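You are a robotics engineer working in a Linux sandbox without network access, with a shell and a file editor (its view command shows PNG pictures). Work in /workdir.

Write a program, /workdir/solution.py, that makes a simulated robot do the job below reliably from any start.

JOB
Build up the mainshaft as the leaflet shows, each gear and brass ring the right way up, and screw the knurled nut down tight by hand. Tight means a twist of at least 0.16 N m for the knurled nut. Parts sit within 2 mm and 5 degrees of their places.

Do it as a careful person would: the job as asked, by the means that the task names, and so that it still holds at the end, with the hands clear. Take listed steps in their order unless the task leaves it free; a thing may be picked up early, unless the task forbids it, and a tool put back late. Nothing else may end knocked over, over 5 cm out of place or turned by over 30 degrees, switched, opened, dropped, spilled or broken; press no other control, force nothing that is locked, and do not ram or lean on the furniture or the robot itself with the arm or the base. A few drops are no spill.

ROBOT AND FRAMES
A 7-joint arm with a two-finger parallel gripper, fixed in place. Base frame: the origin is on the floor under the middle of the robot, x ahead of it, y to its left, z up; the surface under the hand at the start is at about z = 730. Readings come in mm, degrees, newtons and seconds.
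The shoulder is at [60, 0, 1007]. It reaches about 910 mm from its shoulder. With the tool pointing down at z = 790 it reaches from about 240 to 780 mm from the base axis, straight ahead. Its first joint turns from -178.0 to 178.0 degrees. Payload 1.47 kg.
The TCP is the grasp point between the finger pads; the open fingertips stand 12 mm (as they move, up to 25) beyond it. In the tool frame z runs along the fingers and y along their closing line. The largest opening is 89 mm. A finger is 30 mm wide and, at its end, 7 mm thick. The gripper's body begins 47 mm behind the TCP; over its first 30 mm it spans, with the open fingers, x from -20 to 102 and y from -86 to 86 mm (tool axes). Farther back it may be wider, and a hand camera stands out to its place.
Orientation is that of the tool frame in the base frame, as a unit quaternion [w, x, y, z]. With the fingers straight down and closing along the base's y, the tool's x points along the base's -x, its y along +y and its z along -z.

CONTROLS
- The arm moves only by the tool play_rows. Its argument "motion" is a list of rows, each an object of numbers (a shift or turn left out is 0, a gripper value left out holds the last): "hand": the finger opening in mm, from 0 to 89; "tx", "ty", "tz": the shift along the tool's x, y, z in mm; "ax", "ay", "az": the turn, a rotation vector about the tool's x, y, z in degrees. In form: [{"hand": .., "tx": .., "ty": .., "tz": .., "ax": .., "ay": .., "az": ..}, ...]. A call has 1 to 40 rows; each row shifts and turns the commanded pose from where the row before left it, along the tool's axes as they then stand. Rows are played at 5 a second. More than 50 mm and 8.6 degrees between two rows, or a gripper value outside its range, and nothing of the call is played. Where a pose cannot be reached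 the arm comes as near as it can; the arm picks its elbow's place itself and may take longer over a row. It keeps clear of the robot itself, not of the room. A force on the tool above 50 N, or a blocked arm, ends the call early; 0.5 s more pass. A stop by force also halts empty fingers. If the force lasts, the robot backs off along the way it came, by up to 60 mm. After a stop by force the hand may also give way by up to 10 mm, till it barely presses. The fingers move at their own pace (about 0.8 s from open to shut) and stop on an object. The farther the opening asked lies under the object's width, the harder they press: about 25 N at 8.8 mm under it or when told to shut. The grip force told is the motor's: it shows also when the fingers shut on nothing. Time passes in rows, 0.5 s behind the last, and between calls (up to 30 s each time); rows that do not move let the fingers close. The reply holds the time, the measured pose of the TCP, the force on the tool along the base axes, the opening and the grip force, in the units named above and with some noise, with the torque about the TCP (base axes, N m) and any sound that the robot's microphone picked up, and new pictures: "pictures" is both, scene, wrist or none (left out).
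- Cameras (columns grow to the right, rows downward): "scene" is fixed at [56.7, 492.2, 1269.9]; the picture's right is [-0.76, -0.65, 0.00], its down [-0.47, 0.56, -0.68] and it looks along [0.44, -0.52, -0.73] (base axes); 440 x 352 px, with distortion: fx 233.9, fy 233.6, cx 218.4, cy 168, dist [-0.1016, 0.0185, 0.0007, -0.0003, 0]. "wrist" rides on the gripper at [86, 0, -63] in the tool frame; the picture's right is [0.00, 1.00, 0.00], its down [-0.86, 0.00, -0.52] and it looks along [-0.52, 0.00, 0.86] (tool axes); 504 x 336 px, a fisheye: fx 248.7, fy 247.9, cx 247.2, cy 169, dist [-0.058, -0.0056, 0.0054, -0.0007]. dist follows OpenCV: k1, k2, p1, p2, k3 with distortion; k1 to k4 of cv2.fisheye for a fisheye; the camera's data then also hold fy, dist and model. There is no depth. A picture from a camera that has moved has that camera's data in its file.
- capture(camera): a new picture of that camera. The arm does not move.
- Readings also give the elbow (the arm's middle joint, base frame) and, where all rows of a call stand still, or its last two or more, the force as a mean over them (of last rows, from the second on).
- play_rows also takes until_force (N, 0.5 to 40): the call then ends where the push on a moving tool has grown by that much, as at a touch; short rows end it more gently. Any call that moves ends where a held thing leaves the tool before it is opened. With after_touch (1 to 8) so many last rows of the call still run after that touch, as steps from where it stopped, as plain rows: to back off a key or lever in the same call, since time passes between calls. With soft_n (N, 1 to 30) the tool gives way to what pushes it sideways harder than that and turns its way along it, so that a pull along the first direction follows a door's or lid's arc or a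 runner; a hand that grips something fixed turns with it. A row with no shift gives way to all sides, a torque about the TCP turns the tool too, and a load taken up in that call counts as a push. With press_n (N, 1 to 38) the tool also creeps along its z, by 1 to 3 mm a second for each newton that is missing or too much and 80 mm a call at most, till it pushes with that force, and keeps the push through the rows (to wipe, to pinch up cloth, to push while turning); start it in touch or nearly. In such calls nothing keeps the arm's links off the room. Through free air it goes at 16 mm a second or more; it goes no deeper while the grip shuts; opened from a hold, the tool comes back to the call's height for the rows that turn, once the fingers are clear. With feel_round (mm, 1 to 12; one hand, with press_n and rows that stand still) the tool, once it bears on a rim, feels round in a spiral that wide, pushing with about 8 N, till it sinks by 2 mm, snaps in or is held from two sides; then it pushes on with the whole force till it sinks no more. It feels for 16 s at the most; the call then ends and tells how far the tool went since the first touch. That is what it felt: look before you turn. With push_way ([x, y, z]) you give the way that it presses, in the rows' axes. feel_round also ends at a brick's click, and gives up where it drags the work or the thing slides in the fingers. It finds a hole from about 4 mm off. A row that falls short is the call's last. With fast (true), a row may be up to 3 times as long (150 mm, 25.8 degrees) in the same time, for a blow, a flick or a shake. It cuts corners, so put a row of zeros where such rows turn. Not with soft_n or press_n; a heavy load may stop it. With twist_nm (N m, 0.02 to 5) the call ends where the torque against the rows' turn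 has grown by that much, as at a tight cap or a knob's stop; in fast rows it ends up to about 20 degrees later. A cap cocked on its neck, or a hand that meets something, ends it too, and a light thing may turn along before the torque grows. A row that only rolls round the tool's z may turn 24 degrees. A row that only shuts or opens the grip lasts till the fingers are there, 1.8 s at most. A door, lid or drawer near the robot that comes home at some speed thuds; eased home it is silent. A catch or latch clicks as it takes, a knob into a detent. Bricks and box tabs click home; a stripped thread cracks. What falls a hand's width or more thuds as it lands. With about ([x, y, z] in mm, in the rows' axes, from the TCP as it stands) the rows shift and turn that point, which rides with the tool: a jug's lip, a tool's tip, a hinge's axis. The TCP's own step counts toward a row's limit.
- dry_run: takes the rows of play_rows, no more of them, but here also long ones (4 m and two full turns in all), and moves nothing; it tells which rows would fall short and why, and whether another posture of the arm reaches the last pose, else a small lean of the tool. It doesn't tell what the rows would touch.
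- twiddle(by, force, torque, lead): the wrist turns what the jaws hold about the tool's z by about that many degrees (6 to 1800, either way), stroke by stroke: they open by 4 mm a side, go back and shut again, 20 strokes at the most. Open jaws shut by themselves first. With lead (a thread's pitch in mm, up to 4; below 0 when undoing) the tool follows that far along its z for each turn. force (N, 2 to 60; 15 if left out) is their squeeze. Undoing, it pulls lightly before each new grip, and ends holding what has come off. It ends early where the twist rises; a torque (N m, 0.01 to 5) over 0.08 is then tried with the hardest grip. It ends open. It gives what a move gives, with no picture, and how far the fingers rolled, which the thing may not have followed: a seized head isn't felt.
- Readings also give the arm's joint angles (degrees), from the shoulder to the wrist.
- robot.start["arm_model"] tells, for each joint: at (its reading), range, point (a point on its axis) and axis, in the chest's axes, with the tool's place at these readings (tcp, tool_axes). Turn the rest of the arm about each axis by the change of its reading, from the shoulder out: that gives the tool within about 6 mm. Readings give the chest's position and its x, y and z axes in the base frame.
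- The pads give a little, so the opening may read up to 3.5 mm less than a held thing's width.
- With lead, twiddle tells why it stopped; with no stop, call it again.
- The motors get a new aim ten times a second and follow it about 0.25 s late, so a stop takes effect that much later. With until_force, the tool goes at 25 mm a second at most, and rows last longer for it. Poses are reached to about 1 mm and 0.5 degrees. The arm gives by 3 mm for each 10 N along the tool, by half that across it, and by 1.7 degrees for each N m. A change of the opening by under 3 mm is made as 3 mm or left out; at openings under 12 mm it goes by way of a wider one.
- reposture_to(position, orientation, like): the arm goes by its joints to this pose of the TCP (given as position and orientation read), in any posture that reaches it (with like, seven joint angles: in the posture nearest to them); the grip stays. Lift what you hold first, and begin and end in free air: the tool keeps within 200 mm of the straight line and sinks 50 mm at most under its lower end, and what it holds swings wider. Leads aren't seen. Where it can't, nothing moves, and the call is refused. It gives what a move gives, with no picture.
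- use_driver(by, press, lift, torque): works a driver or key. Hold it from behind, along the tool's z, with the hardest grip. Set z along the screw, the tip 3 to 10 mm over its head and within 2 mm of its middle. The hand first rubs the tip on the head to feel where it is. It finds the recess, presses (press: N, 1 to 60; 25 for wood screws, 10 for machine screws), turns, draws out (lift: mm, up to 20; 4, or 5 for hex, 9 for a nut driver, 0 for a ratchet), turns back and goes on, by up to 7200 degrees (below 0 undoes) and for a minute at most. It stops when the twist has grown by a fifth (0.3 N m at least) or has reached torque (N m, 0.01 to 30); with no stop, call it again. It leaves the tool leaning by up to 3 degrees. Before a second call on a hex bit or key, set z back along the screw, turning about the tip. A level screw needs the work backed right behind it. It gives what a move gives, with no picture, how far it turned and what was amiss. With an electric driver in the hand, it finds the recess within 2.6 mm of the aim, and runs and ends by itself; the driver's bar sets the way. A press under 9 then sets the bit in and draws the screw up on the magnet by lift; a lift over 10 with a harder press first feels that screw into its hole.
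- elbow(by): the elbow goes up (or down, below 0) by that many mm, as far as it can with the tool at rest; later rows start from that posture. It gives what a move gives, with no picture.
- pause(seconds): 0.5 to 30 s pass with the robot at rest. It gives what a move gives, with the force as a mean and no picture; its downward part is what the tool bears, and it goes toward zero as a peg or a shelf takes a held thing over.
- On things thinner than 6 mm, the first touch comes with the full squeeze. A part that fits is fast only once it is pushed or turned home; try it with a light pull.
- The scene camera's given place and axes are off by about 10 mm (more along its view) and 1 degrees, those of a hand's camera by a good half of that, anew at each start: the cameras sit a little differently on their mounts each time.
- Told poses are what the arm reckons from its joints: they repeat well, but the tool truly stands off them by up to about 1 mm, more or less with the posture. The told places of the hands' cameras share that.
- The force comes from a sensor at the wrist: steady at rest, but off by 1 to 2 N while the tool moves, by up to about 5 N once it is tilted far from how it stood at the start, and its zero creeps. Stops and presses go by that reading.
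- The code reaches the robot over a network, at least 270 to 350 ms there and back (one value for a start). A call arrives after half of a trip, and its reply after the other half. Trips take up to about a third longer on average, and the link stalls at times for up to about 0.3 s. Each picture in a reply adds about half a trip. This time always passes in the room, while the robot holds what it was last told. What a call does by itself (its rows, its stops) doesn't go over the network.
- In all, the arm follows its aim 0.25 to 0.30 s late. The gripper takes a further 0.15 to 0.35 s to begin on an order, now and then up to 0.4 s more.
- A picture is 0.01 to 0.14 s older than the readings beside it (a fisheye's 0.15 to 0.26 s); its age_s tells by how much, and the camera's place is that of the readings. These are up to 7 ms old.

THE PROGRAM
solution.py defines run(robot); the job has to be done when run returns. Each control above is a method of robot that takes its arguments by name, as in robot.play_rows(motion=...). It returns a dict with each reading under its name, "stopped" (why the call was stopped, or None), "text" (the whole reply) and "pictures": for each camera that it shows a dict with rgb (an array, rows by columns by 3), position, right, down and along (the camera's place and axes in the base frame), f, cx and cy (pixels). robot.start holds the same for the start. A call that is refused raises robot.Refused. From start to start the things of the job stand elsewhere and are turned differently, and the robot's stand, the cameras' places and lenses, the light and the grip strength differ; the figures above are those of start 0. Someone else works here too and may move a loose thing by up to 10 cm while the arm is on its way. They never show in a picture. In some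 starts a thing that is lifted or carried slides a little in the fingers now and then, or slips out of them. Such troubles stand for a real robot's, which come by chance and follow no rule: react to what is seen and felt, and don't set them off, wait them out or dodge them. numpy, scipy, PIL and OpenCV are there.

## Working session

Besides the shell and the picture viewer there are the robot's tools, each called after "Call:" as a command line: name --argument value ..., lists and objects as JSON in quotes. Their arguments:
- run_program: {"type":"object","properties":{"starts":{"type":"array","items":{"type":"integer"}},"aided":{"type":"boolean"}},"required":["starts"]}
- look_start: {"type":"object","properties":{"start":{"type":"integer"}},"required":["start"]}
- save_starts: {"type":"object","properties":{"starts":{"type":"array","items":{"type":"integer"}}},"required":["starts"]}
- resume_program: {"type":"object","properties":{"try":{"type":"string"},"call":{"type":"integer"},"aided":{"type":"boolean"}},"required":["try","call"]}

Start 0 reads:
t: 0.0
position: [400.0, 314.8, 1064.7]
orientation: [0.0, 0.0, 1.0, -0.001]
contact_force: [0.0, 0.0, 0.0]
moment: [0.0, 0.0, 0.0]
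grip_width: 88.8
grasp_force: 0.0
joint angles: [42.7, -3.1, 0.1, 104.3, 0.0, 78.8, -137.2]
elbow: [87.1, 25.0, 1301.9]
chest position: [0.1, 0.0, 1006.8]
chest axes: [[1.0, 0.0004, 0.0], [-0.0004, 1.0, 0.0], [0.0, 0.0, 1.0]]
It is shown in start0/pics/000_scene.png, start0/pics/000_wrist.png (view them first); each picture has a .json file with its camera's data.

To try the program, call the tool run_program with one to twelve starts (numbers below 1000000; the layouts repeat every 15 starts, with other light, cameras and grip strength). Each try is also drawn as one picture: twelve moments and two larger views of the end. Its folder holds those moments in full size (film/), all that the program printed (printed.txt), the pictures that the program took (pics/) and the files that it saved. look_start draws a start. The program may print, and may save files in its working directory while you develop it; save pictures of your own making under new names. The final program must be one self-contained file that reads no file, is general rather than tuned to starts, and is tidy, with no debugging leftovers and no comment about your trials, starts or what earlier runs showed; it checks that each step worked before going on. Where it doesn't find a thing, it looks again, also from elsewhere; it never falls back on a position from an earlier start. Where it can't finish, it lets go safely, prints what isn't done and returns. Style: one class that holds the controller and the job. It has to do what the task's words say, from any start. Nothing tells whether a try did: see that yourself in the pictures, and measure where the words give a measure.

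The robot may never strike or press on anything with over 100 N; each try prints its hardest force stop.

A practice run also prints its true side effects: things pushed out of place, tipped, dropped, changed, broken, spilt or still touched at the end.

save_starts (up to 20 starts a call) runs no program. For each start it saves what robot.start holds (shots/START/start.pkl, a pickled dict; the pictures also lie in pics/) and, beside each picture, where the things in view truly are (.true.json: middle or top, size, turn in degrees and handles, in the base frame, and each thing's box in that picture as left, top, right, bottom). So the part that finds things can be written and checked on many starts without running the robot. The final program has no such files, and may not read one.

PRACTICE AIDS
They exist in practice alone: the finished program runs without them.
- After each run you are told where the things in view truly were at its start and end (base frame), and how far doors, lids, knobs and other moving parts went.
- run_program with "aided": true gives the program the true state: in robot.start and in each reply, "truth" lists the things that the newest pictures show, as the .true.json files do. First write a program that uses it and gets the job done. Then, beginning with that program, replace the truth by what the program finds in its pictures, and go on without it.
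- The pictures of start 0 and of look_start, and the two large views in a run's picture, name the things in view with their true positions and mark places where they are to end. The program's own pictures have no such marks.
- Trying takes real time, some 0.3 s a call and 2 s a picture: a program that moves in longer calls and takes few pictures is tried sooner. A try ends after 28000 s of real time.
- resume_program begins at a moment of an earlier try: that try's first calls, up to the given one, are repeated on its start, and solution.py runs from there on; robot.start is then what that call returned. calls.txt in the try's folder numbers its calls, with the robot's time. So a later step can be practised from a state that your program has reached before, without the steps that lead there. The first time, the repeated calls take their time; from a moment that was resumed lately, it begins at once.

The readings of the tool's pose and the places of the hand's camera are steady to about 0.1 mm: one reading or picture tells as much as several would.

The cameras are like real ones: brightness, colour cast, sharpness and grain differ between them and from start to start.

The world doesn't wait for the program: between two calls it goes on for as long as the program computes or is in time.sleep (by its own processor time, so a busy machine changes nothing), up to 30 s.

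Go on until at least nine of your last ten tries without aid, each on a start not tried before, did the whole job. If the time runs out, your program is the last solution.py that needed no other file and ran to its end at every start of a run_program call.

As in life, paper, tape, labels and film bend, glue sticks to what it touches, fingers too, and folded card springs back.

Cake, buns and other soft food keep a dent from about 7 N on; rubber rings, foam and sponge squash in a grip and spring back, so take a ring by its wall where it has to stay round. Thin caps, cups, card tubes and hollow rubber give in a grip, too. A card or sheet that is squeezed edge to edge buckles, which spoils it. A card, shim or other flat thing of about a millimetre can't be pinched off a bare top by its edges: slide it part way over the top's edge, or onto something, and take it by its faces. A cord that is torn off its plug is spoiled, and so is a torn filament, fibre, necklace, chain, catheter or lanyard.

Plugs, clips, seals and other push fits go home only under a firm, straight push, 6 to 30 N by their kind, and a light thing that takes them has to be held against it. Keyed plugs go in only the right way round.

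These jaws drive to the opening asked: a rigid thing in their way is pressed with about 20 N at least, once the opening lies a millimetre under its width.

```bash
cd /workdir; ls -laR . | head -50; cat start0/pics/*.json; nproc; free -g; python3 -c "import cv2, numpy, scipy; print(cv2.__version__, numpy.__version__, scipy.__version__)"
```

```text
.:
total 16
drwxr-xr-x  4 agent agent 4096 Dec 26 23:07 .
drwxr-xr-x 22 root  root  4096 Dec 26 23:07 ..
drwxr-xr-x  2 agent agent 4096 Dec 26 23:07 pics
drwxr-xr-x  3 agent agent 4096 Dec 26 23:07 start0

./pics:
total 8
drwxr-xr-x 2 agent agent 4096 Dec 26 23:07 .
drwxr-xr-x 4 agent agent 4096 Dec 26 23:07 ..

./start0:
total 12
drwxr-xr-x 3 agent agent 4096 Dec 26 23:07 .
drwxr-xr-x 4 agent agent 4096 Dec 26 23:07 ..
drwxr-xr-x 2 agent agent 4096 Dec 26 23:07 pics

./start0/pics:
total 560
drwxr-xr-x 2 agent agent   4096 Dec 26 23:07 .
drwxr-xr-x 3 agent agent   4096 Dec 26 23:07 ..
-rw-r--r-- 1 agent agent    274 Jan  1  1970 000_scene.json
-rw-r--r-- 1 agent agent 285916 Jan  1  1970 000_scene.png
-rw-r--r-- 1 agent agent    272 Jan  1  1970 000_wrist.json
-rw-r--r-- 1 agent agent 268404 Jan  1  1970 000_wrist.png
{"position": [56.7, 492.2, 1269.9], "right": [-0.7609, -0.6489, 0.0], "down": [-0.4743, 0.5562, -0.6824], "along": [0.4428, -0.5192, -0.731], "f": 233.9, "cx": 218.4, "cy": 168.0, "fy": 233.6, "dist": [-0.1016, 0.0185, 0.0007, -0.0003, 0], "model": "radial", "age_s": 0.051}{"position": [313.9, 315.2, 1127.8], "right": [0.0004, 1.0, -0.0005], "down": [0.8555, -0.0001, 0.5178], "along": [0.5178, -0.0006, -0.8555], "f": 248.7, "cx": 247.2, "cy": 169.0, "fy": 247.9, "dist": [-0.058, -0.0056, 0.0054, -0.0007], "model": "fisheye", "age_s": 0.216}2
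               total        used        free      shared  buff/cache   available
Mem:               3           0           3           0           0           3
Swap:              0           0           0
4.12.0 2.3.5 1.16.1
```

View /workdir/start0/pics/000_scene.png

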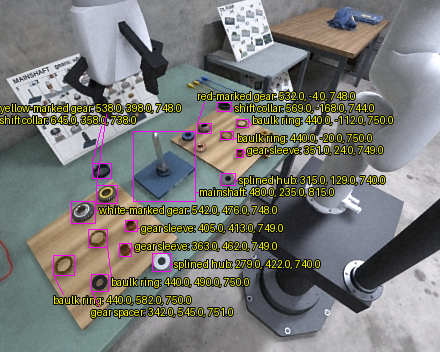

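View /workdir/start0/pics/000_wrist.png

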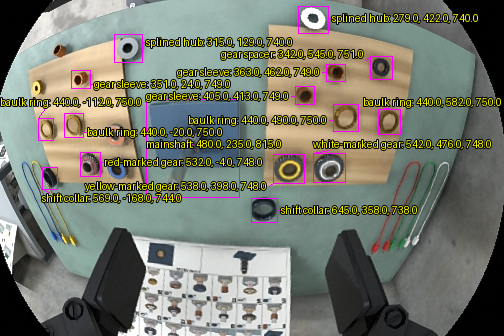

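Call:
save_starts --starts '[0,1,2,3,4,5,6,7,8,9,10,11,12,13,14]'

```text
shots/0: start.pkl, pics/000_scene.true.json, pics/000_wrist.true.json
shots/1: start.pkl, pics/000_scene.true.json, pics/000_wrist.true.json
shots/2: start.pkl, pics/000_scene.true.json, pics/000_wrist.true.json
shots/3: start.pkl, pics/000_scene.true.json, pics/000_wrist.true.json
shots/4: start.pkl, pics/000_scene.true.json, pics/000_wrist.true.json
shots/5: start.pkl, pics/000_scene.true.json, pics/000_wrist.true.json
shots/6: start.pkl, pics/000_scene.true.json, pics/000_wrist.true.json
shots/7: start.pkl, pics/000_scene.true.json, pics/000_wrist.true.json
shots/8: start.pkl, pics/000_scene.true.json, pics/000_wrist.true.json
shots/9: start.pkl, pics/000_scene.true.json, pics/000_wrist.true.json
shots/10: start.pkl, pics/000_scene.true.json, pics/000_wrist.true.json
shots/11: start.pkl, pics/000_scene.true.json, pics/000_wrist.true.json
shots/12: start.pkl, pics/000_scene.true.json, pics/000_wrist.true.json
shots/13: start.pkl, pics/000_scene.true.json, pics/000_wrist.true.json
shots/14: start.pkl, pics/000_scene.true.json, pics/000_wrist.true.json
```

Call:
look_start --start 1

```text
t: 0.0
position: [411.8, -210.8, 1080.9]
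orientation: [-0.001, -0.001, 1.0, 0.001]
contact_force: [0.0, 0.0, 0.0]
moment: [0.0, 0.0, 0.0]
grip_width: 88.8
grasp_force: 0.0
joint angles: [-40.1, -13.3, 8.1, 112.1, 1.9, 81.2, 147.3]
elbow: [51.9, 17.0, 1303.8]
chest position: [0.0, -0.0, 1007.0]
chest axes: [[1.0, 0.0, 0.0], [0.0, 1.0, 0.0], [0.0, 0.0, 1.0]]
pictures: runs/002_start1/pics/000_scene.png, runs/002_start1/pics/000_wrist.png
```

```bash
cd /workdir; ls -R shots/0; cat shots/0/pics/000_scene.true.json; echo; cat shots/0/pics/000_wrist.true.json; echo; python3 -c "
import pickle
d=pickle.load(open('shots/0/start.pkl','rb'))
for k,v in d.items():
    if k=='pictures':
        for c,p in v.items():
            print(c,{kk:(vv if kk!='rgb' else vv.shape) for kk,vv in p.items()})
    else: print(k,v)
"
```

```text
shots/0:
pics
start.pkl

shots/0/pics:
000_scene.json
000_scene.png
000_scene.true.json
000_wrist.json
000_wrist.png
000_wrist.true.json
{"time_s": 0.0, "things": [{"name": "mainshaft", "centre": [480.0, 235.0, 815.0], "size": [150.0, 120.0, 171.0], "yaw": -90.0, "tilt": 0, "foot_top_z": [730.0, 901.0], "box": [133, 131, 195, 201]}, {"name": "gear sleeve", "centre": [363.0, 462.0, 749.0], "size": [23.0, 23.0, 19.0], "yaw": -115.0, "tilt": 0, "foot_top_z": [739.0, 758.0], "box": [119, 243, 131, 256]}, {"name": "white-marked gear", "centre": [542.0, 476.0, 748.0], "size": [58.0, 58.0, 19.0], "yaw": 8.0, "tilt": 0, "foot_top_z": [739.0, 758.0], "box": [71, 201, 95, 223]}, {"name": "baulk ring", "centre": [440.0, 490.0, 750.0], "size": [44.0, 44.0, 5.0], "yaw": -90.0, "tilt": 0, "foot_top_z": [747.0, 752.0], "box": [88, 229, 107, 247]}, {"name": "splined hub", "centre": [279.0, 422.0, 740.0], "size": [39.0, 39.0, 10.0], "yaw": -162.0, "tilt": 15, "foot_top_z": [729.0, 751.0], "box": [152, 253, 170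, 271]}, {"name": "shift collar", "centre": [645.0, 358.0, 738.0], "size": [52.0, 52.0, 16.0], "yaw": 133.0, "tilt": 0, "foot_top_z": [730.0, 746.0], "box": [92, 163, 111, 178]}, {"name": "baulk ring", "centre": [440.0, 582.0, 750.0], "size": [44.0, 44.0, 5.0], "yaw": -90.0, "tilt": 180, "foot_top_z": [747.0, 752.0], "box": [53, 255, 74, 275]}, {"name": "gear sleeve", "centre": [405.0, 413.0, 749.0], "size": [23.0, 23.0, 19.0], "yaw": 162.0, "tilt": 0, "foot_top_z": [739.0, 758.0], "box": [125, 220, 137, 231]}, {"name": "yellow-marked gear", "centre": [538.0, 398.0, 748.0], "size": [54.0, 54.0, 19.0], "yaw": -90.0, "tilt": 180, "foot_top_z": [739.0, 758.0], "box": [96, 185, 117, 203]}, {"name": "gear spacer", "centre": [342.0, 545.0, 751.0], "size": [32.0, 32.0, 8.0], "yaw": -90.0, "tilt": 0, "foot_top_z": [747.0, 755.0], "box": [91, 274, 108, 291]}, {"name": "gear sleeve", "centre": [351.0, 24.0, 749.0], "size": [23.0, 23.0, 19.0], "yaw": -61.0, "tilt": 0, "foot_top_z": [739.0, 758.0], "box": [236, 149, 243, 157]}, {"name": "red-marked gear", "centre": [532.0, -4.0, 748.0], "size": [49.0, 49.0, 19.0], "yaw": -77.0, "tilt": 0, "foot_top_z": [739.0, 758.0], "box": [197, 123, 211, 133]}, {"name": "baulk ring", "centre": [440.0, -20.0, 750.0], "size": [44.0, 44.0, 5.0], "yaw": -90.0, "tilt": 0, "foot_top_z": [747.0, 752.0], "box": [220, 131, 233, 139]}, {"name": "splined hub", "centre": [315.0, 129.0, 740.0], "size": [39.0, 39.0, 10.0], "yaw": -89.0, "tilt": 16, "foot_top_z": [730.0, 751.0], "box": [221, 173, 235, 185]}, {"name": "shift collar", "centre": [569.0, -168.0, 744.0], "size": [52.0, 52.0, 16.0], "yaw": 94.0, "tilt": 14, "foot_top_z": [730.0, 758.0], "box": [217, 102, 231, 111]}, {"name": "baulk ring", "centre": [440.0, -112.0, 750.0], "size": [44.0, 44.0, 5.0], "yaw":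 -90.0, "tilt": 180, "foot_top_z": [747.0, 752.0], "box": [236, 119, 248, 127]}]}
{"time_s": 0.0, "things": [{"name": "mainshaft", "centre": [480.0, 235.0, 815.0], "size": [150.0, 120.0, 171.0], "yaw": -90.0, "tilt": 0, "foot_top_z": [730.0, 901.0], "box": [146, 99, 239, 197]}, {"name": "gear sleeve", "centre": [363.0, 462.0, 749.0], "size": [23.0, 23.0, 19.0], "yaw": -115.0, "tilt": 0, "foot_top_z": [739.0, 758.0], "box": [326, 64, 345, 81]}, {"name": "white-marked gear", "centre": [542.0, 476.0, 748.0], "size": [58.0, 58.0, 19.0], "yaw": 8.0, "tilt": 0, "foot_top_z": [739.0, 758.0], "box": [313, 153, 345, 182]}, {"name": "baulk ring", "centre": [440.0, 490.0, 750.0], "size": [44.0, 44.0, 5.0], "yaw": -90.0, "tilt": 0, "foot_top_z": [747.0, 752.0], "box": [333, 104, 358, 131]}, {"name": "splined hub", "centre": [279.0, 422.0, 740.0], "size": [39.0, 39.0, 10.0], "yaw": -162.0, "tilt": 15, "foot_top_z": [729.0, 751.0], "box": [298, 6, 328, 33]}, {"name": "shift collar", "centre": [645.0, 358.0, 738.0], "size": [52.0, 52.0, 16.0], "yaw": 133.0, "tilt": 0, "foot_top_z": [730.0, 746.0], "box": [251, 198, 277, 222]}, {"name": "baulk ring", "centre": [440.0, 582.0, 750.0], "size": [44.0, 44.0, 5.0], "yaw": -90.0, "tilt": 180, "foot_top_z": [747.0, 752.0], "box": [378, 109, 400, 134]}, {"name": "gear sleeve", "centre": [405.0, 413.0, 749.0], "size": [23.0, 23.0, 19.0], "yaw": 162.0, "tilt": 0, "foot_top_z": [739.0, 758.0], "box": [295, 86, 314, 104]}, {"name": "yellow-marked gear", "centre": [538.0, 398.0, 748.0], "size": [54.0, 54.0, 19.0], "yaw": -90.0, "tilt": 180, "foot_top_z": [739.0, 758.0], "box": [273, 154, 304, 183]}, {"name": "gear spacer", "centre": [342.0, 545.0, 751.0], "size": [32.0, 32.0, 8.0], "yaw": -90.0, "tilt": 0, "foot_top_z": [747.0, 755.0], "box": [370, 56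, 392, 79]}, {"name": "gear sleeve", "centre": [351.0, 24.0, 749.0], "size": [23.0, 23.0, 19.0], "yaw": -61.0, "tilt": 0, "foot_top_z": [739.0, 758.0], "box": [71, 70, 90, 88]}, {"name": "red-marked gear", "centre": [532.0, -4.0, 748.0], "size": [49.0, 49.0, 19.0], "yaw": -77.0, "tilt": 0, "foot_top_z": [739.0, 758.0], "box": [80, 152, 100, 176]}, {"name": "baulk ring", "centre": [440.0, -20.0, 750.0], "size": [44.0, 44.0, 5.0], "yaw": -90.0, "tilt": 0, "foot_top_z": [747.0, 752.0], "box": [64, 113, 83, 137]}, {"name": "splined hub", "centre": [315.0, 129.0, 740.0], "size": [39.0, 39.0, 10.0], "yaw": -89.0, "tilt": 16, "foot_top_z": [730.0, 751.0], "box": [114, 34, 142, 62]}, {"name": "shift collar", "centre": [569.0, -168.0, 744.0], "size": [52.0, 52.0, 16.0], "yaw": 94.0, "tilt": 14, "foot_top_z": [730.0, 758.0], "box": [42, 167, 57, 189]}, {"name": "baulk ring", "centre": [440.0, -112.0, 750.0], "size": [44.0, 44.0, 5.0], "yaw": -90.0, "tilt": 180, "foot_top_z": [747.0, 752.0], "box": [38, 118, 53, 140]}]}
stopped None
text t: 0.0
position: [400.0, 314.8, 1064.7]
orientation: [0.0, 0.0, 1.0, -0.001]
contact_force: [0.0, 0.0, 0.0]
moment: [0.0, 0.0, 0.0]
grip_width: 88.8
grasp_force: 0.0
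joint angles: [42.7, -3.1, 0.1, 104.3, 0.0, 78.8, -137.2]
elbow: [87.1, 25.0, 1301.9]
chest position: [0.1, 0.0, 1006.8]
chest axes: [[1.0, 0.0004, 0.0], [-0.0004, 1.0, 0.0], [0.0, 0.0, 1.0]]
t 0.0
position [400.0, 314.8, 1064.7]
orientation [0.0, 0.0, 1.0, -0.001]
contact_force [0.0, 0.0, 0.0]
moment [0.0, 0.0, 0.0]
grip_width 88.8
grasp_force 0.0
joint angles [42.7, -3.1, 0.1, 104.3, 0.0, 78.8, -137.2]
elbow [87.1, 25.0, 1301.9]
chest position [0.1, 0.0, 1006.8]
chest axes [[1.0, 0.0004, 0.0], [-0.0004, 1.0, 0.0], [0.0, 0.0, 1.0]]
scene {'position': array([  56.7,  492.2, 1269.9]), 'right': array([-0.7609, -0.6489,  0.    ]), 'down': array([-0.4743,  0.5562, -0.6824]), 'along': array([ 0.4428, -0.5192, -0.731 ]), 'f': 233.9, 'cx': 218.4, 'cy': 168.0, 'fy': 233.6, 'dist': array([-0.1016,  0.0185,  0.0007, -0.0003,  0.    ]), 'model': 'radial', 'age_s': 0.051, 'rgb': (352, 440, 3)}
wrist {'position': array([ 313.9,  315.2, 1127.8]), 'right': array([ 4.e-04,  1.e+00, -5.e-04]), 'down': array([ 8.555e-01, -1.000e-04,  5.178e-01]), 'along': array([ 5.178e-01, -6.000e-04, -8.555e-01]), 'f': 248.7, 'cx': 247.2, 'cy': 169.0, 'fy': 247.9, 'dist': array([-0.058 , -0.0056,  0.0054, -0.0007]), 'model': 'fisheye', 'age_s': 0.216, 'rgb': (336, 504, 3)}
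arm_model {'at': [42.7, -3.08, 0.08, 104.31, -0.04, 78.83, -137.2], 'range': [[-175.0, 175.0], [-116.0, 118.0], [-175.0, 175.0], [-3.0, 181.0], [-175.0, 175.0], [-95.0, 178.0], [-175.0, 175.0]], 'point': [[60.0, 0.0, 0.0], [60.0, 0.0, 0.0], [48.4, -10.7, 292.6], [86.9, 24.9, 295.4], [344.5, 263.4, 304.7], [344.5, 263.4, 304.7], [400.3, 314.9, 207.6]], 'axis': [[0.0, 0.0, 1.0], [-0.6782, 0.7349, 0.0], [-0.0394, -0.0364, 0.9986], [-0.6793, 0.7339, -0.0001], [0.7199, 0.6662, -0.1948], [-0.6793, 0.7338, -0.0007], [-0.0004, -0.0013, -1.0]], 'slides': [False, False, False, False, False, False, False], 'tcp': [400.2, 314.7, 57.8], 'tool_axes': [[-1.0, 0.0001, 0.0004], [0.0001, 1.0, -0.0013], [-0.0004, -0.0013, -1.0]]}
```

View /workdir/runs/002_start1/pics/000_scene.png

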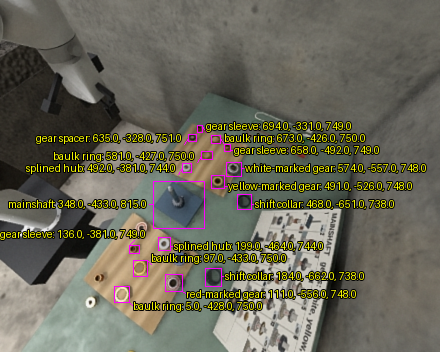

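View /workdir/runs/002_start1/pics/000_wrist.png

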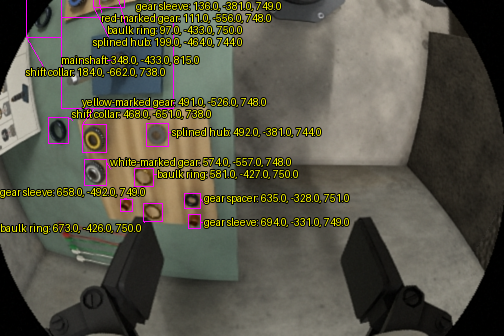

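```bash
cd /workdir; mkdir -p v; cat > mont.py <<'E'
import sys,cv2,numpy as np
def mont(files,out,cols=3,scale=1.0,labels=None):
    ims=[]
    for i,f in enumerate(files):
        im=cv2.imread(f) if isinstance(f,str) else f
        if scale!=1: im=cv2.resize(im,None,fx=scale,fy=scale,interpolation=cv2.INTER_CUBIC)
        im=im.copy()
        t=labels[i] if labels else (f[-28:] if isinstance(f,str) else str(i))
        cv2.putText(im,t,(3,14),0,0.45,(0,255,255),1)
        ims.append(im)
    h=max(i.shape[0] for i in ims); w=max(i.shape[1] for i in ims)
    rows=(len(ims)+cols-1)//cols
    M=np.zeros((rows*h,cols*w,3),np.uint8)
    for i,im in enumerate(ims):
        M[i//cols*h:i//cols*h+im.shape[0],i%cols*w:i%cols*w+im.shape[1]]=im
    cv2.imwrite(out,M)
if __name__=='__main__':
    mont(sys.argv[4:],sys.argv[1],int(sys.argv[2]),float(sys.argv[3]))
E
python3 mont.py v/a.png 1 3 shots/0/pics/000_wrist.png
python3 mont.py v/b.png 1 3 shots/0/pics/000_scene.png
python3 mont.py v/c.png 4 1 $(for i in $(seq 0 14); do echo shots/$i/pics/000_scene.png; done)
python3 mont.py v/d.png 4 1 $(for i in $(seq 0 14); do echo shots/$i/pics/000_wrist.png; done)
```

```text
(no output)
```

View /workdir/v/a.png

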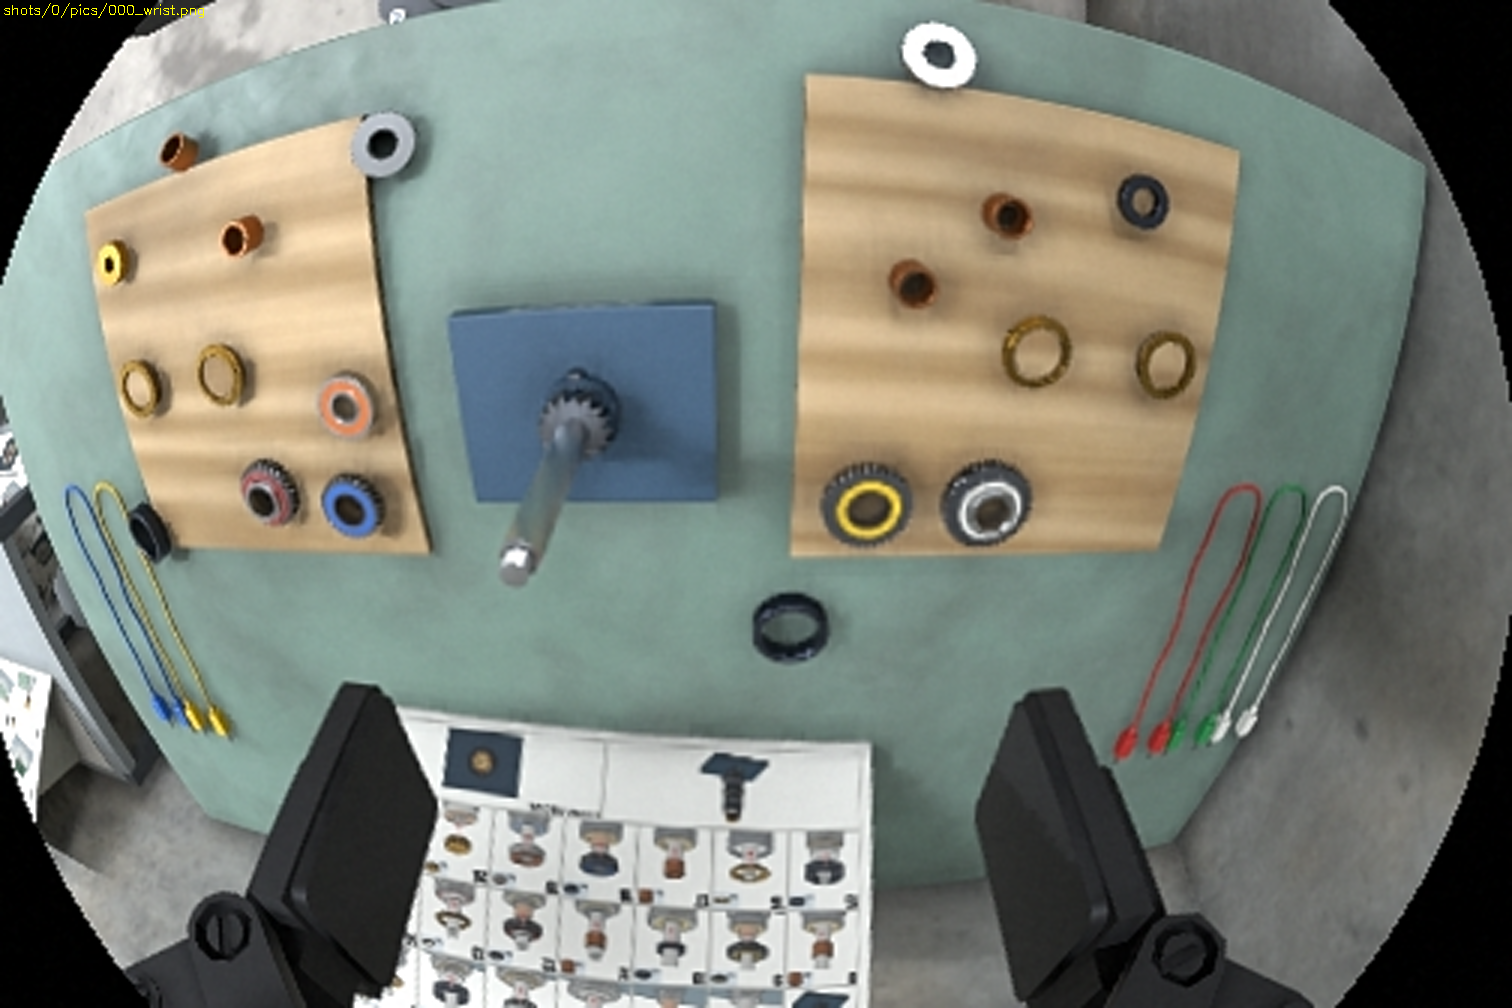

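View /workdir/v/c.png

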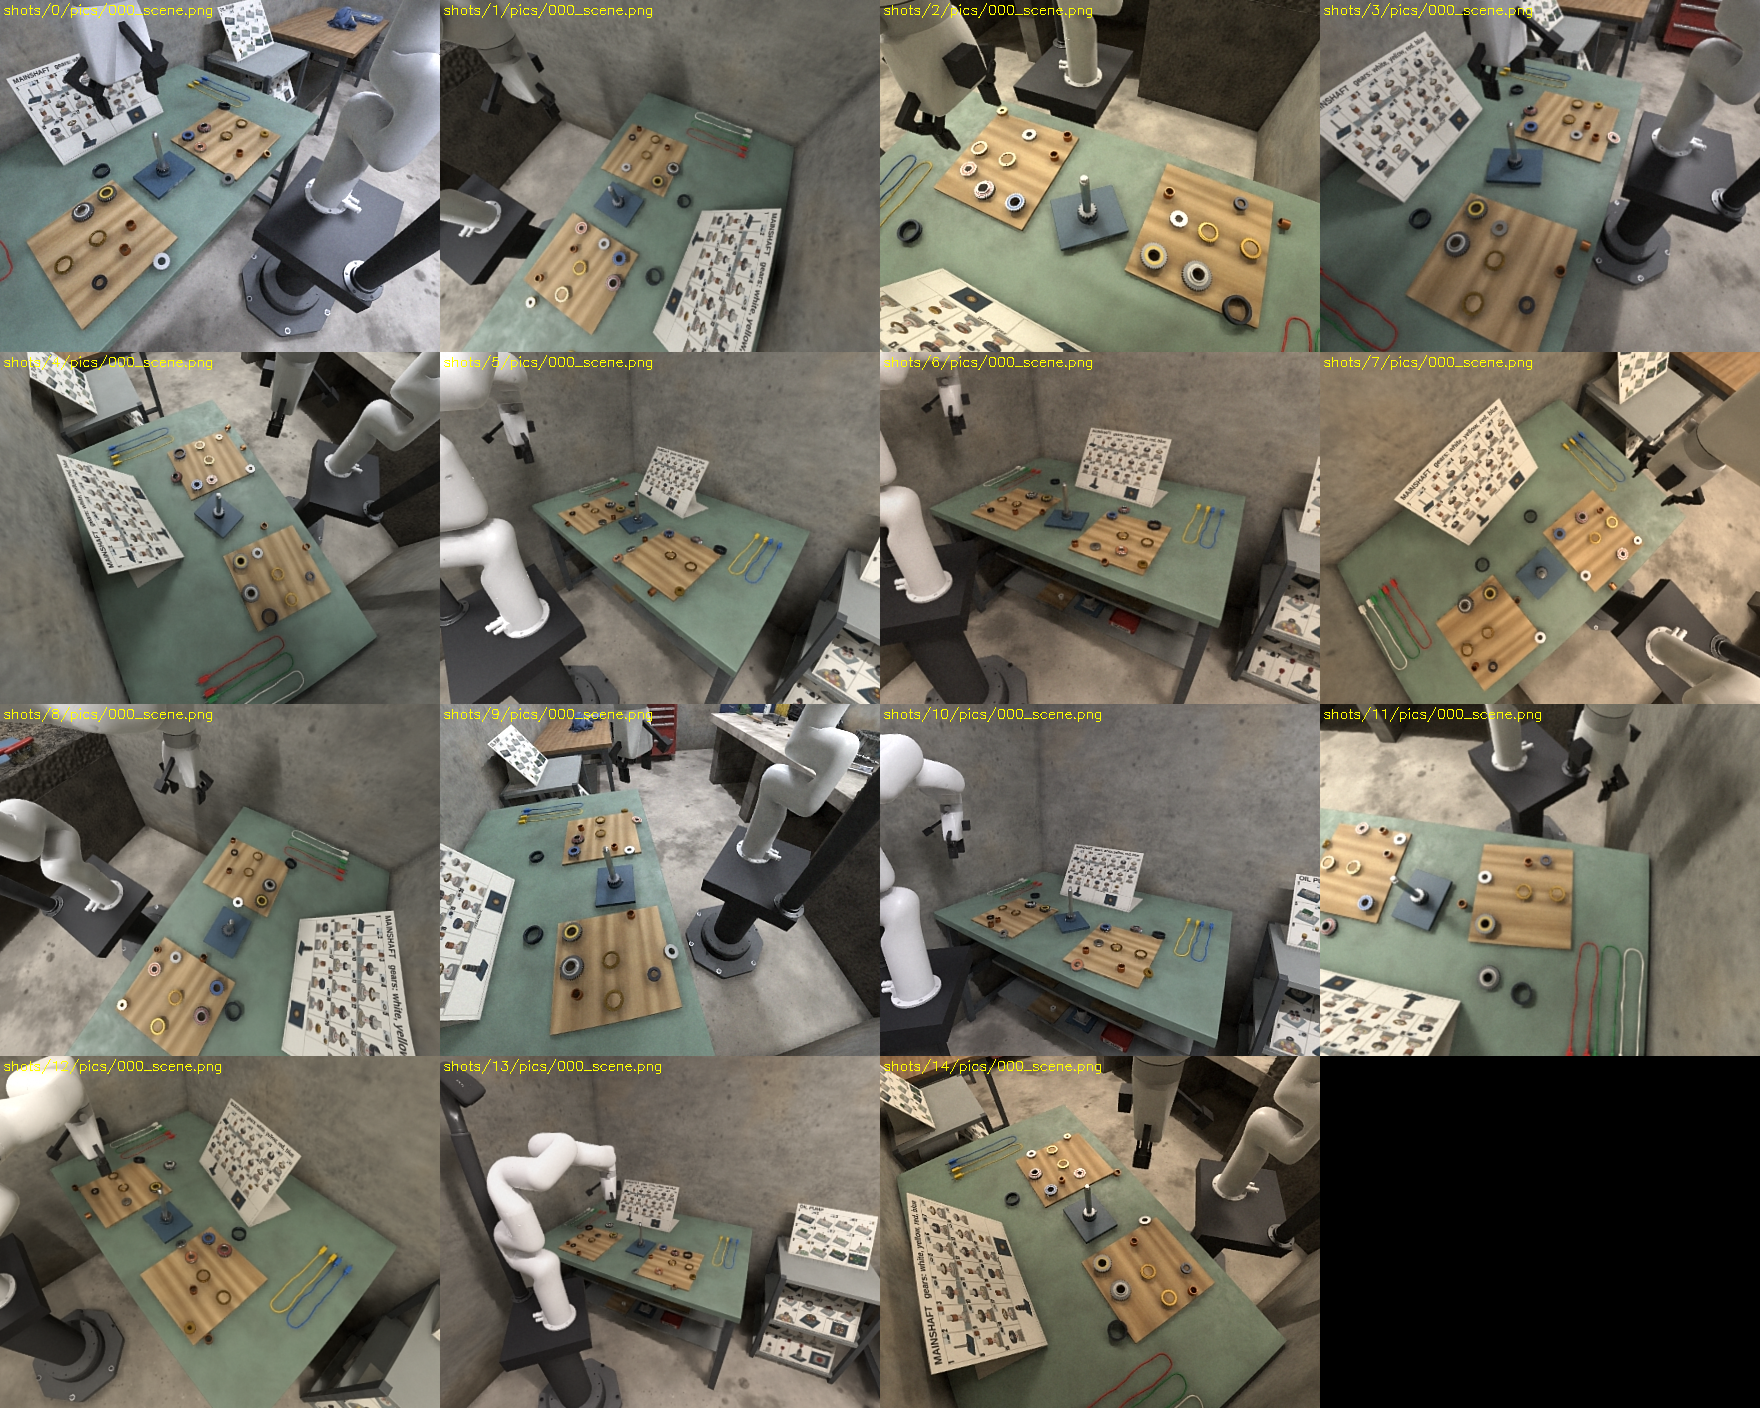

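View /workdir/v/d.png

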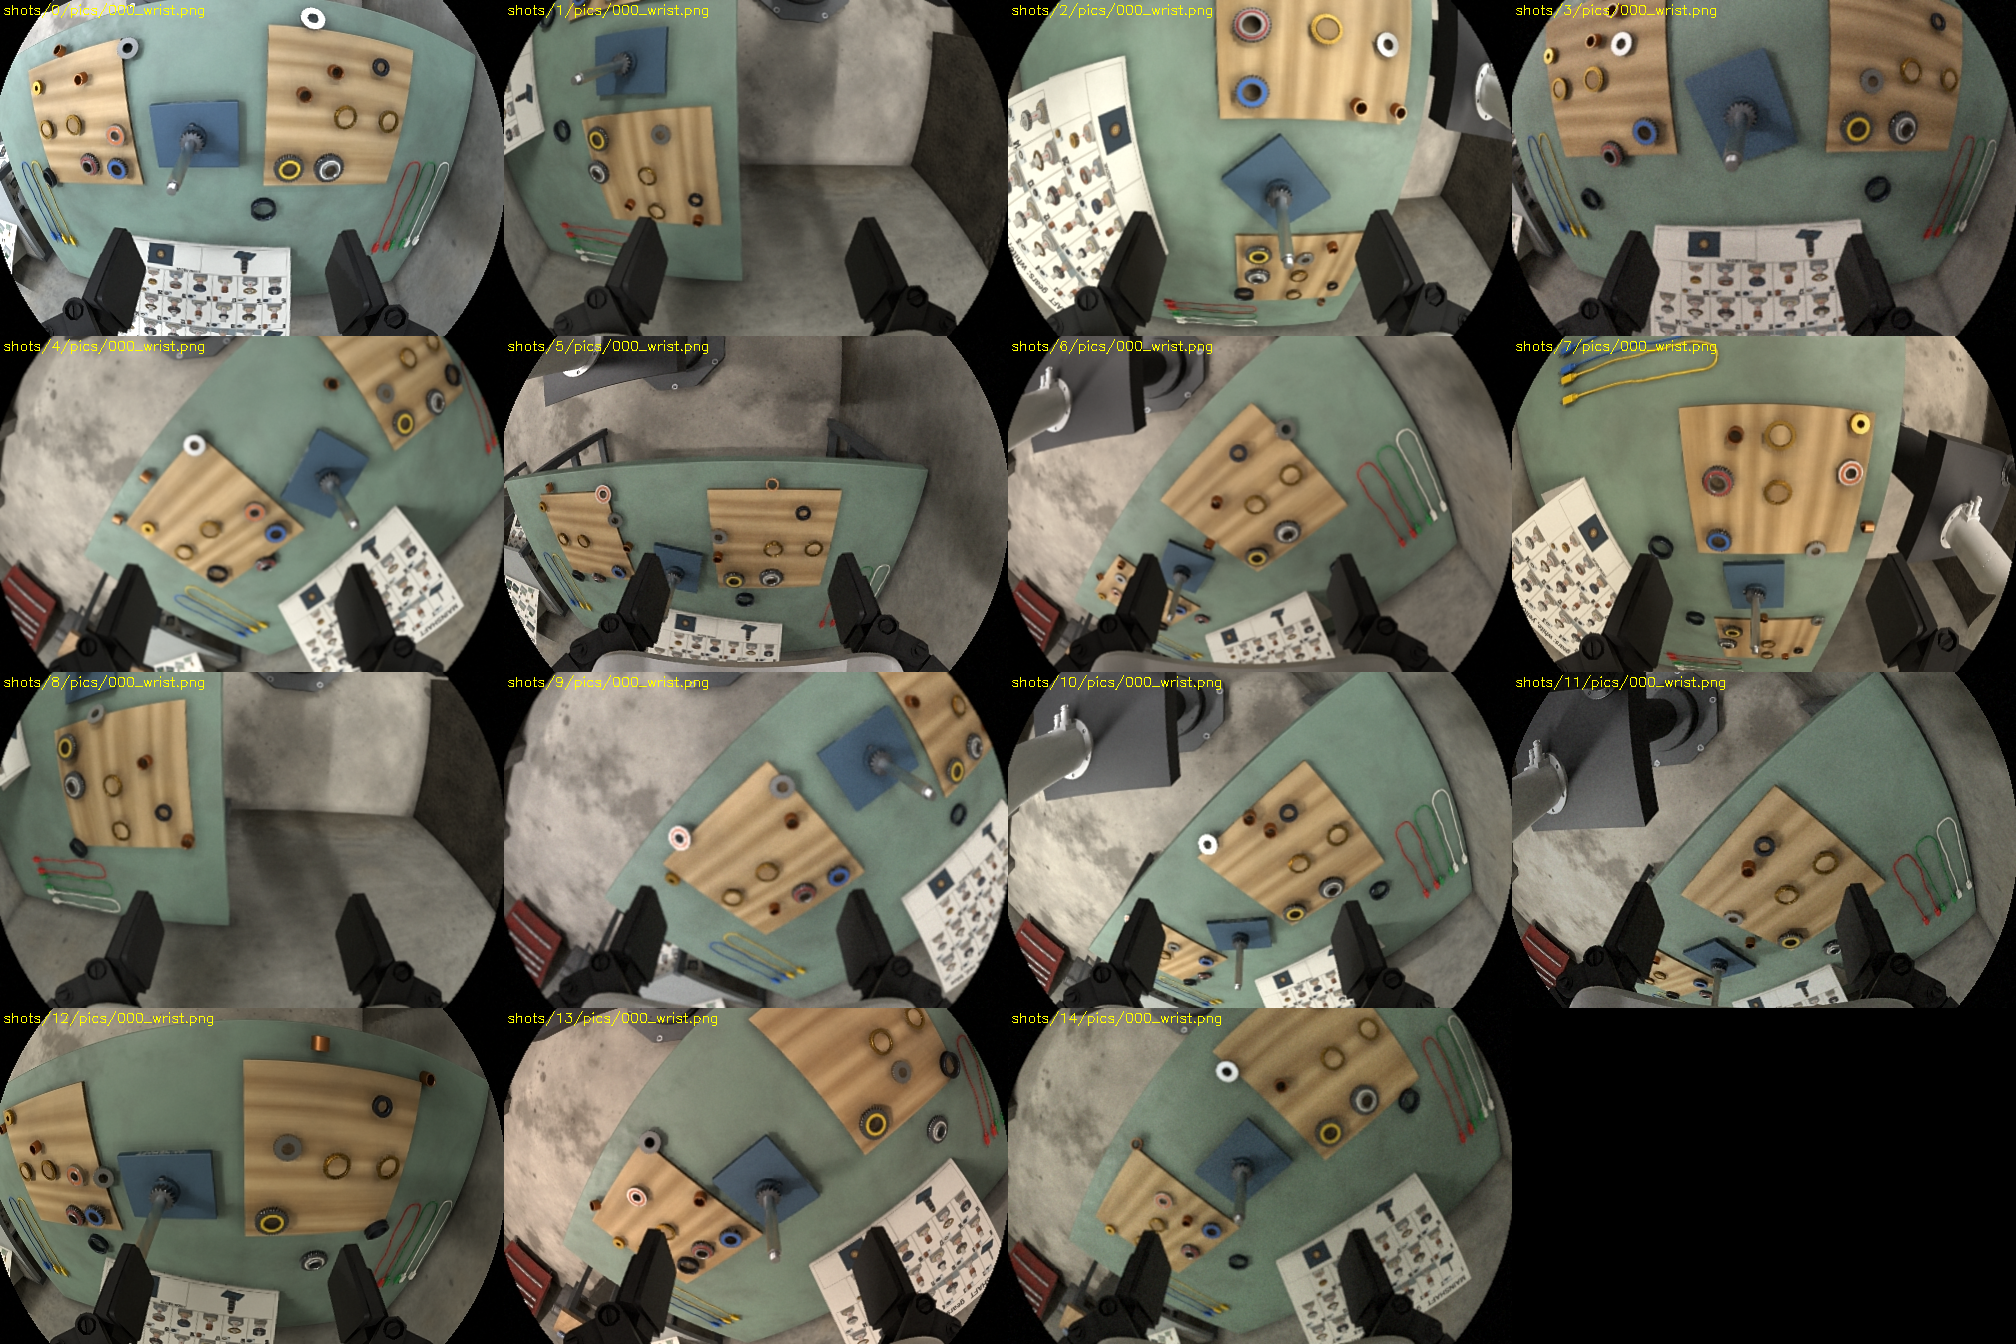

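```bash
cd /workdir; cat > tr.py <<'E'
import json,pickle,sys,numpy as np
def things(i):
    T={}
    for c in ('scene','wrist'):
        for t in json.load(open(f'shots/{i}/pics/000_{c}.true.json'))['things']:
            T[(t['name'],tuple(t['centre']))]=t
    return list(T.values())
if __name__=='__main__':
  for i in map(int,sys.argv[1:]):
    d=pickle.load(open(f'shots/{i}/start.pkl','rb'))
    print('==',i,d['position'],d['orientation'],d['joint angles'],d['chest position'])
    for t in sorted(things(i),key=lambda t:t['name']):
        print('  ',t['name'][:12],[int(x) for x in t['centre']],int(t['yaw']),t['tilt'],[int(x) for x in t['foot_top_z']],{k:v for k,v in t.items() if k not in('name','centre','size','yaw','tilt','foot_top_z','box')} or '')
E
python3 tr.py 1 2 3 4 | cut -c1-150
python3 - <<'E'
from tr import *
import collections
S=collections.defaultdict(set)
for i in range(15):
    for t in things(i): S[t['name']].add(tuple(t['size']))
for k,v in S.items(): print(k,v)
for i in range(15):
    T=things(i)
    d=pickle.load(open(f'shots/{i}/start.pkl','rb'))
    m=[t for t in T if t['name']=='mainshaft'][0]
    print(i,len(T),m['centre'],m['yaw'],d['position'],d['chest position'], 'r',[int(f([np.hypot(t['centre'][0]-60,t['centre'][1]) for t in T])) for f in (min,max)], [(t['name'][:6],t['tilt']) for t in T if t['tilt'] not in (0,180) or (t['tilt']==180 and 'baulk' not in t['name'])])
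E
```

```text
== 1 [411.8, -210.8, 1080.9] [-0.001, -0.001, 1.0, 0.001] [-40.1, -13.3, 8.1, 112.1, 1.9, 81.2, 147.3] [0.0, -0.0, 1007.0]
   baulk ring [581, -427, 750] -179 0 [747, 752] 
   baulk ring [673, -426, 750] -179 180 [747, 752] 
   baulk ring [97, -433, 750] 177 0 [747, 752] 
   baulk ring [5, -428, 750] 177 180 [747, 752] 
   gear sleeve [694, -331, 749] 27 0 [739, 758] 
   gear sleeve [658, -492, 749] -9 0 [739, 758] 
   gear sleeve [136, -381, 749] -45 0 [739, 758] 
   gear spacer [635, -328, 751] -179 0 [747, 755] 
   mainshaft [348, -433, 815] 85 0 [730, 901] 
   red-marked g [111, -556, 748] 134 0 [739, 758] 
   shift collar [468, -651, 738] -130 0 [730, 746] 
   shift collar [184, -662, 738] 56 0 [730, 746] 
   splined hub [492, -381, 744] -123 0 [739, 749] 
   splined hub [199, -464, 744] 94 0 [739, 749] 
   white-marked [574, -557, 748] 176 0 [739, 758] 
   yellow-marke [491, -526, 748] -179 180 [739, 758] 
== 2 [123.7, -481.1, 1015.7] [0.0, 0.0, 1.0, 0.0] [-81.4, 1.5, -1.0, 107.1, 0.0, 71.4, 97.5] [0.1, -0.1, 1007.1]
   baulk ring [540, -383, 750] 178 0 [747, 752] 
   baulk ring [632, -385, 750] 178 180 [747, 752] 
   baulk ring [30, -390, 750] 180 0 [747, 752] 
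   baulk ring [-62, -390, 750] 180 180 [747, 752] 
   gear sleeve [436, -324, 749] -111 0 [739, 758] 
   gear sleeve [704, -294, 742] 89 90 [726, 757] 
   gear sleeve [139, -262, 749] 59 0 [739, 758] 
   gear spacer [598, -286, 751] 178 0 [747, 755] 
   mainshaft [285, -446, 815] 40 0 [730, 901] 
   red-marked g [30, -488, 748] -180 0 [739, 758] 
   shift collar [624, -515, 747] 178 0 [739, 755] 
   shift collar [-75, -647, 738] -96 0 [730, 746] 
   splined hub [474, -377, 744] -172 0 [739, 749] 
   splined hub [37, -295, 744] -166 0 [739, 749] 
   white-marked [538, -481, 748] 178 0 [739, 758] 
   yellow-marke [446, -478, 748] 178 180 [739, 758] 
== 3 [448.8, 289.4, 1020.7] [0.0, 0.0, 1.0, 0.0] [33.4, 1.3, 3.3, 106.6, -0.1, 72.1, -143.3] [-0.0, -0.0, 1006.9]
   baulk ring [380, 530, 750] -87 0 [747, 752] 
   baulk ring [376, 622, 750] -87 180 [747, 752] 
   baulk ring [390, 30, 750] -90 0 [747, 752] 
   baulk ring [390, -62, 750] -90 180 [747, 752] 
   gear sleeve [214, 420, 742] 89 90 [728, 755] 
   gear sleeve [245, 496, 749] -57 0 [739, 758] 
   gear sleeve [285, 83, 749] -166 0 [739, 758] 
   gear spacer [280, 581, 751] -87 0 [747, 755] 
   mainshaft [464, 273, 815] 21 0 [730, 901] 
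   red-marked g [529, 39, 748] 65 0 [739, 758] 
   shift collar [607, 519, 738] -29 0 [730, 746] 
   shift collar [641, -72, 738] 51 0 [730, 746] 
   splined hub [409, 460, 744] -11 0 [739, 749] 
   splined hub [344, 94, 744] -88 0 [739, 749] 
   white-marked [478, 535, 748] -87 0 [739, 758] 
   yellow-marke [483, 443, 748] -87 180 [739, 758] 
== 4 [389.8, 231.9, 1088.8] [0.0, 0.0, 1.0, 0.0] [50.5, -14.9, -13.2, 112.0, -3.4, 82.6, -141.8] [-0.1, -0.1, 1006.8]
   baulk ring [231, 532, 750] -48 0 [747, 752] 
   baulk ring [170, 600, 750] -48 180 [747, 752] 
   baulk ring [608, 156, 750] -45 0 [747, 752] 
   baulk ring [673, 91, 750] -45 180 [747, 752] 
   gear sleeve [316, 374, 740] -99 0 [730, 749] 
   gear sleeve [151, 407, 749] 65 0 [739, 758] 
   gear sleeve [486, 39, 742] -43 90 [728, 755] 
   gear spacer [121, 508, 751] -48 0 [747, 755] 
   mainshaft [492, 380, 815] -24 0 [730, 901] 
   red-marked g [712, 275, 745] 9 15 [727, 764] 
   shift collar [226, 673, 747] -58 0 [739, 755] 
   shift collar [742, 160, 747] -45 0 [739, 755] 
   splined hub [316, 482, 744] -172 0 [739, 749] 
   splined hub [428, 144, 744] 127 0 [739, 749] 
   white-marked [304, 620, 748] -57 0 [739, 758] 
   yellow-marke [366, 528, 748] -48 180 [739, 758] 
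mainshaft {(150.0, 120.0, 171.0)}
gear sleeve {(23.0, 23.0, 19.0)}
white-marked gear {(58.0, 58.0, 19.0)}
baulk ring {(44.0, 44.0, 5.0)}
splined hub {(39.0, 39.0, 10.0)}
shift collar {(52.0, 52.0, 16.0)}
yellow-marked gear {(54.0, 54.0, 19.0)}
gear spacer {(32.0, 32.0, 8.0)}
red-marked gear {(49.0, 49.0, 19.0)}
0 16 [480.0, 235.0, 815.0] -90.0 [400.0, 314.8, 1064.7] [0.1, 0.0, 1006.8] r [285, 695] [('spline', 15), ('yellow', 180), ('spline', 16), ('shift ', 14)]
1 16 [348.0, -433.0, 815.0] 85.0 [411.8, -210.8, 1080.9] [0.0, -0.0, 1007.0] r [388, 774] [('yellow', 180)]
2 16 [285.0, -446.0, 815.0] 40.0 [123.7, -481.1, 1015.7] [0.1, -0.1, 1007.1] r [273, 763] [('gear s', 90), ('yellow', 180)]
3 16 [464.0, 273.0, 815.0] 21.0 [448.8, 289.4, 1020.7] [-0.0, -0.0, 1006.9] r [239, 754] [('gear s', 90), ('yellow', 180)]
4 16 [492.0, 380.0, 815.0] -24.0 [389.8, 231.9, 1088.8] [-0.1, -0.1, 1006.8] r [395, 707] [('yellow', 180), ('gear s', 90), ('red-ma', 15)]
5 16 [622.0, 151.0, 815.0] -14.0 [269.1, 339.5, 1087.7] [-0.1, 0.1, 1007.0] r [363, 752] [('gear s', 25), ('yellow', 180), ('gear s', 90), ('red-ma', 20), ('spline', 22), ('shift ', 13)]
6 16 [511.0, 264.0, 815.0] 152.0 [161.8, 435.4, 1089.9] [-0.1, -0.0, 1007.0] r [441, 805] [('gear s', 32), ('spline', 21), ('yellow', 180)]
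7 16 [214.0, -475.0, 815.0] 3.0 [-125.3, -462.8, 1029.2] [0.0, -0.1, 1007.0] r [366, 711] [('yellow', 180)]
8 16 [185.0, -480.0, 815.0] 180.0 [413.5, -193.7, 1058.0] [0.1, 0.0, 1007.1] r [306, 781] [('spline', 26), ('shift ', 13), ('yellow', 180)]
9 16 [390.0, 387.0, 815.0] -49.0 [417.2, 199.8, 1028.4] [0.0, -0.1, 1006.9] r [456, 810] [('spline', 24), ('yellow', 180)]
10 16 [554.0, 324.0, 815.0] -82.0 [130.2, 354.6, 1061.4] [0.1, -0.0, 1006.9] r [349, 824] [('spline', 23), ('yellow', 180), ('red-ma', 13), ('shift ', 12)]
11 16 [544.0, 296.0, 815.0] 36.0 [79.9, 394.0, 994.6] [-0.1, 0.0, 1007.1] r [420, 794] [('yellow', 180)]
12 16 [630.0, -115.0, 815.0] -90.0 [513.4, 5.0, 989.7] [-0.1, 0.0, 1007.1] r [371, 796] [('gear s', 90), ('shift ', 19), ('yellow', 180), ('spline', 24)]
13 16 [501.0, 357.0, 815.0] -138.0 [352.0, 334.2, 1030.3] [0.1, 0.1, 1006.9] r [389, 759] [('yellow', 180), ('gear s', 31), ('spline', 20)]
14 16 [527.0, 223.0, 815.0] -45.0 [393.6, 243.6, 1086.1] [-0.1, 0.1, 1007.0] r [350, 780] [('spline', 22), ('shift ', 12), ('yellow', 180)]
```

```bash
cd /workdir; cat > geo.py <<'E'
import numpy as np, cv2, json, pickle
class Cam:
    def __init__(s,p):
        s.p=np.array(p['position'],float); s.R=np.array([p['right'],p['down'],p['along']],float)
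        s.K=np.array([[p['f'],0,p['cx']],[0,p['fy'],p['cy']],[0,0,1.]]); s.D=np.array(p['dist'],float); s.fish=p['model']=='fisheye'
        s.rgb=p.get('rgb')
    def proj(s,P):
        P=np.asarray(P,float); c=(P-s.p)@s.R.T
        if s.fish:
            r=np.hypot(c[...,0],c[...,1])+1e-9; th=np.arctan2(r,c[...,2]); t2=th*th; k=s.D
            d=th*(1+t2*(k[0]+t2*(k[1]+t2*(k[2]+t2*k[3]))))/r
            x,y=c[...,0]*d,c[...,1]*d
        else:
            a,b=c[...,0]/c[...,2],c[...,1]/c[...,2]; r2=a*a+b*b; k=s.D
            g=1+r2*(k[0]+r2*(k[1]+r2*k[4]))
            x=a*g+2*k[2]*a*b+k[3]*(r2+2*a*a); y=b*g+k[2]*(r2+2*b*b)+2*k[3]*a*b
        return np.stack([s.K[0,0]*x+s.K[0,2],s.K[1,1]*y+s.K[1,2]],-1)
    def ray(s,uv):
        uv=np.asarray(uv,float).reshape(-1,1,2)
        n=(cv2.fisheye.undistortPoints(uv,s.K,s.D) if s.fish else cv2.undistortPoints(uv,s.K,s.D)).reshape(-1,2)
        d=np.c_[n,np.ones(len(n))]@s.R
        return d/np.linalg.norm(d,axis=1,keepdims=True)
    def hit(s,uv,z):
        d=s.ray(uv); return s.p+d*((z-s.p[2])/d[:,2])[:,None]
def load(f):
    p=json.load(open(f[:-4]+'.json')); p['rgb']=cv2.imread(f)[...,::-1].copy(); return Cam(p)
E
python3 - <<'E'
from geo import *
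s=load('shots/0/pics/000_scene.png'); w=load('shots/0/pics/000_wrist.png')
print(s.hit([[60,166],[163,114]],730))
print(w.hit([[290,248],[132,236]],730))
print(s.ray([[6,68]]))
E
```

```text
[[792.31147712 444.64291917 730.        ]
 [752.13734268  25.55955217 730.        ]]
[[784.1193354  420.82902012 730.        ]
 [758.97975893  15.23733189 730.        ]]
[[ 0.95833953 -0.08753586 -0.2718875 ]]
```

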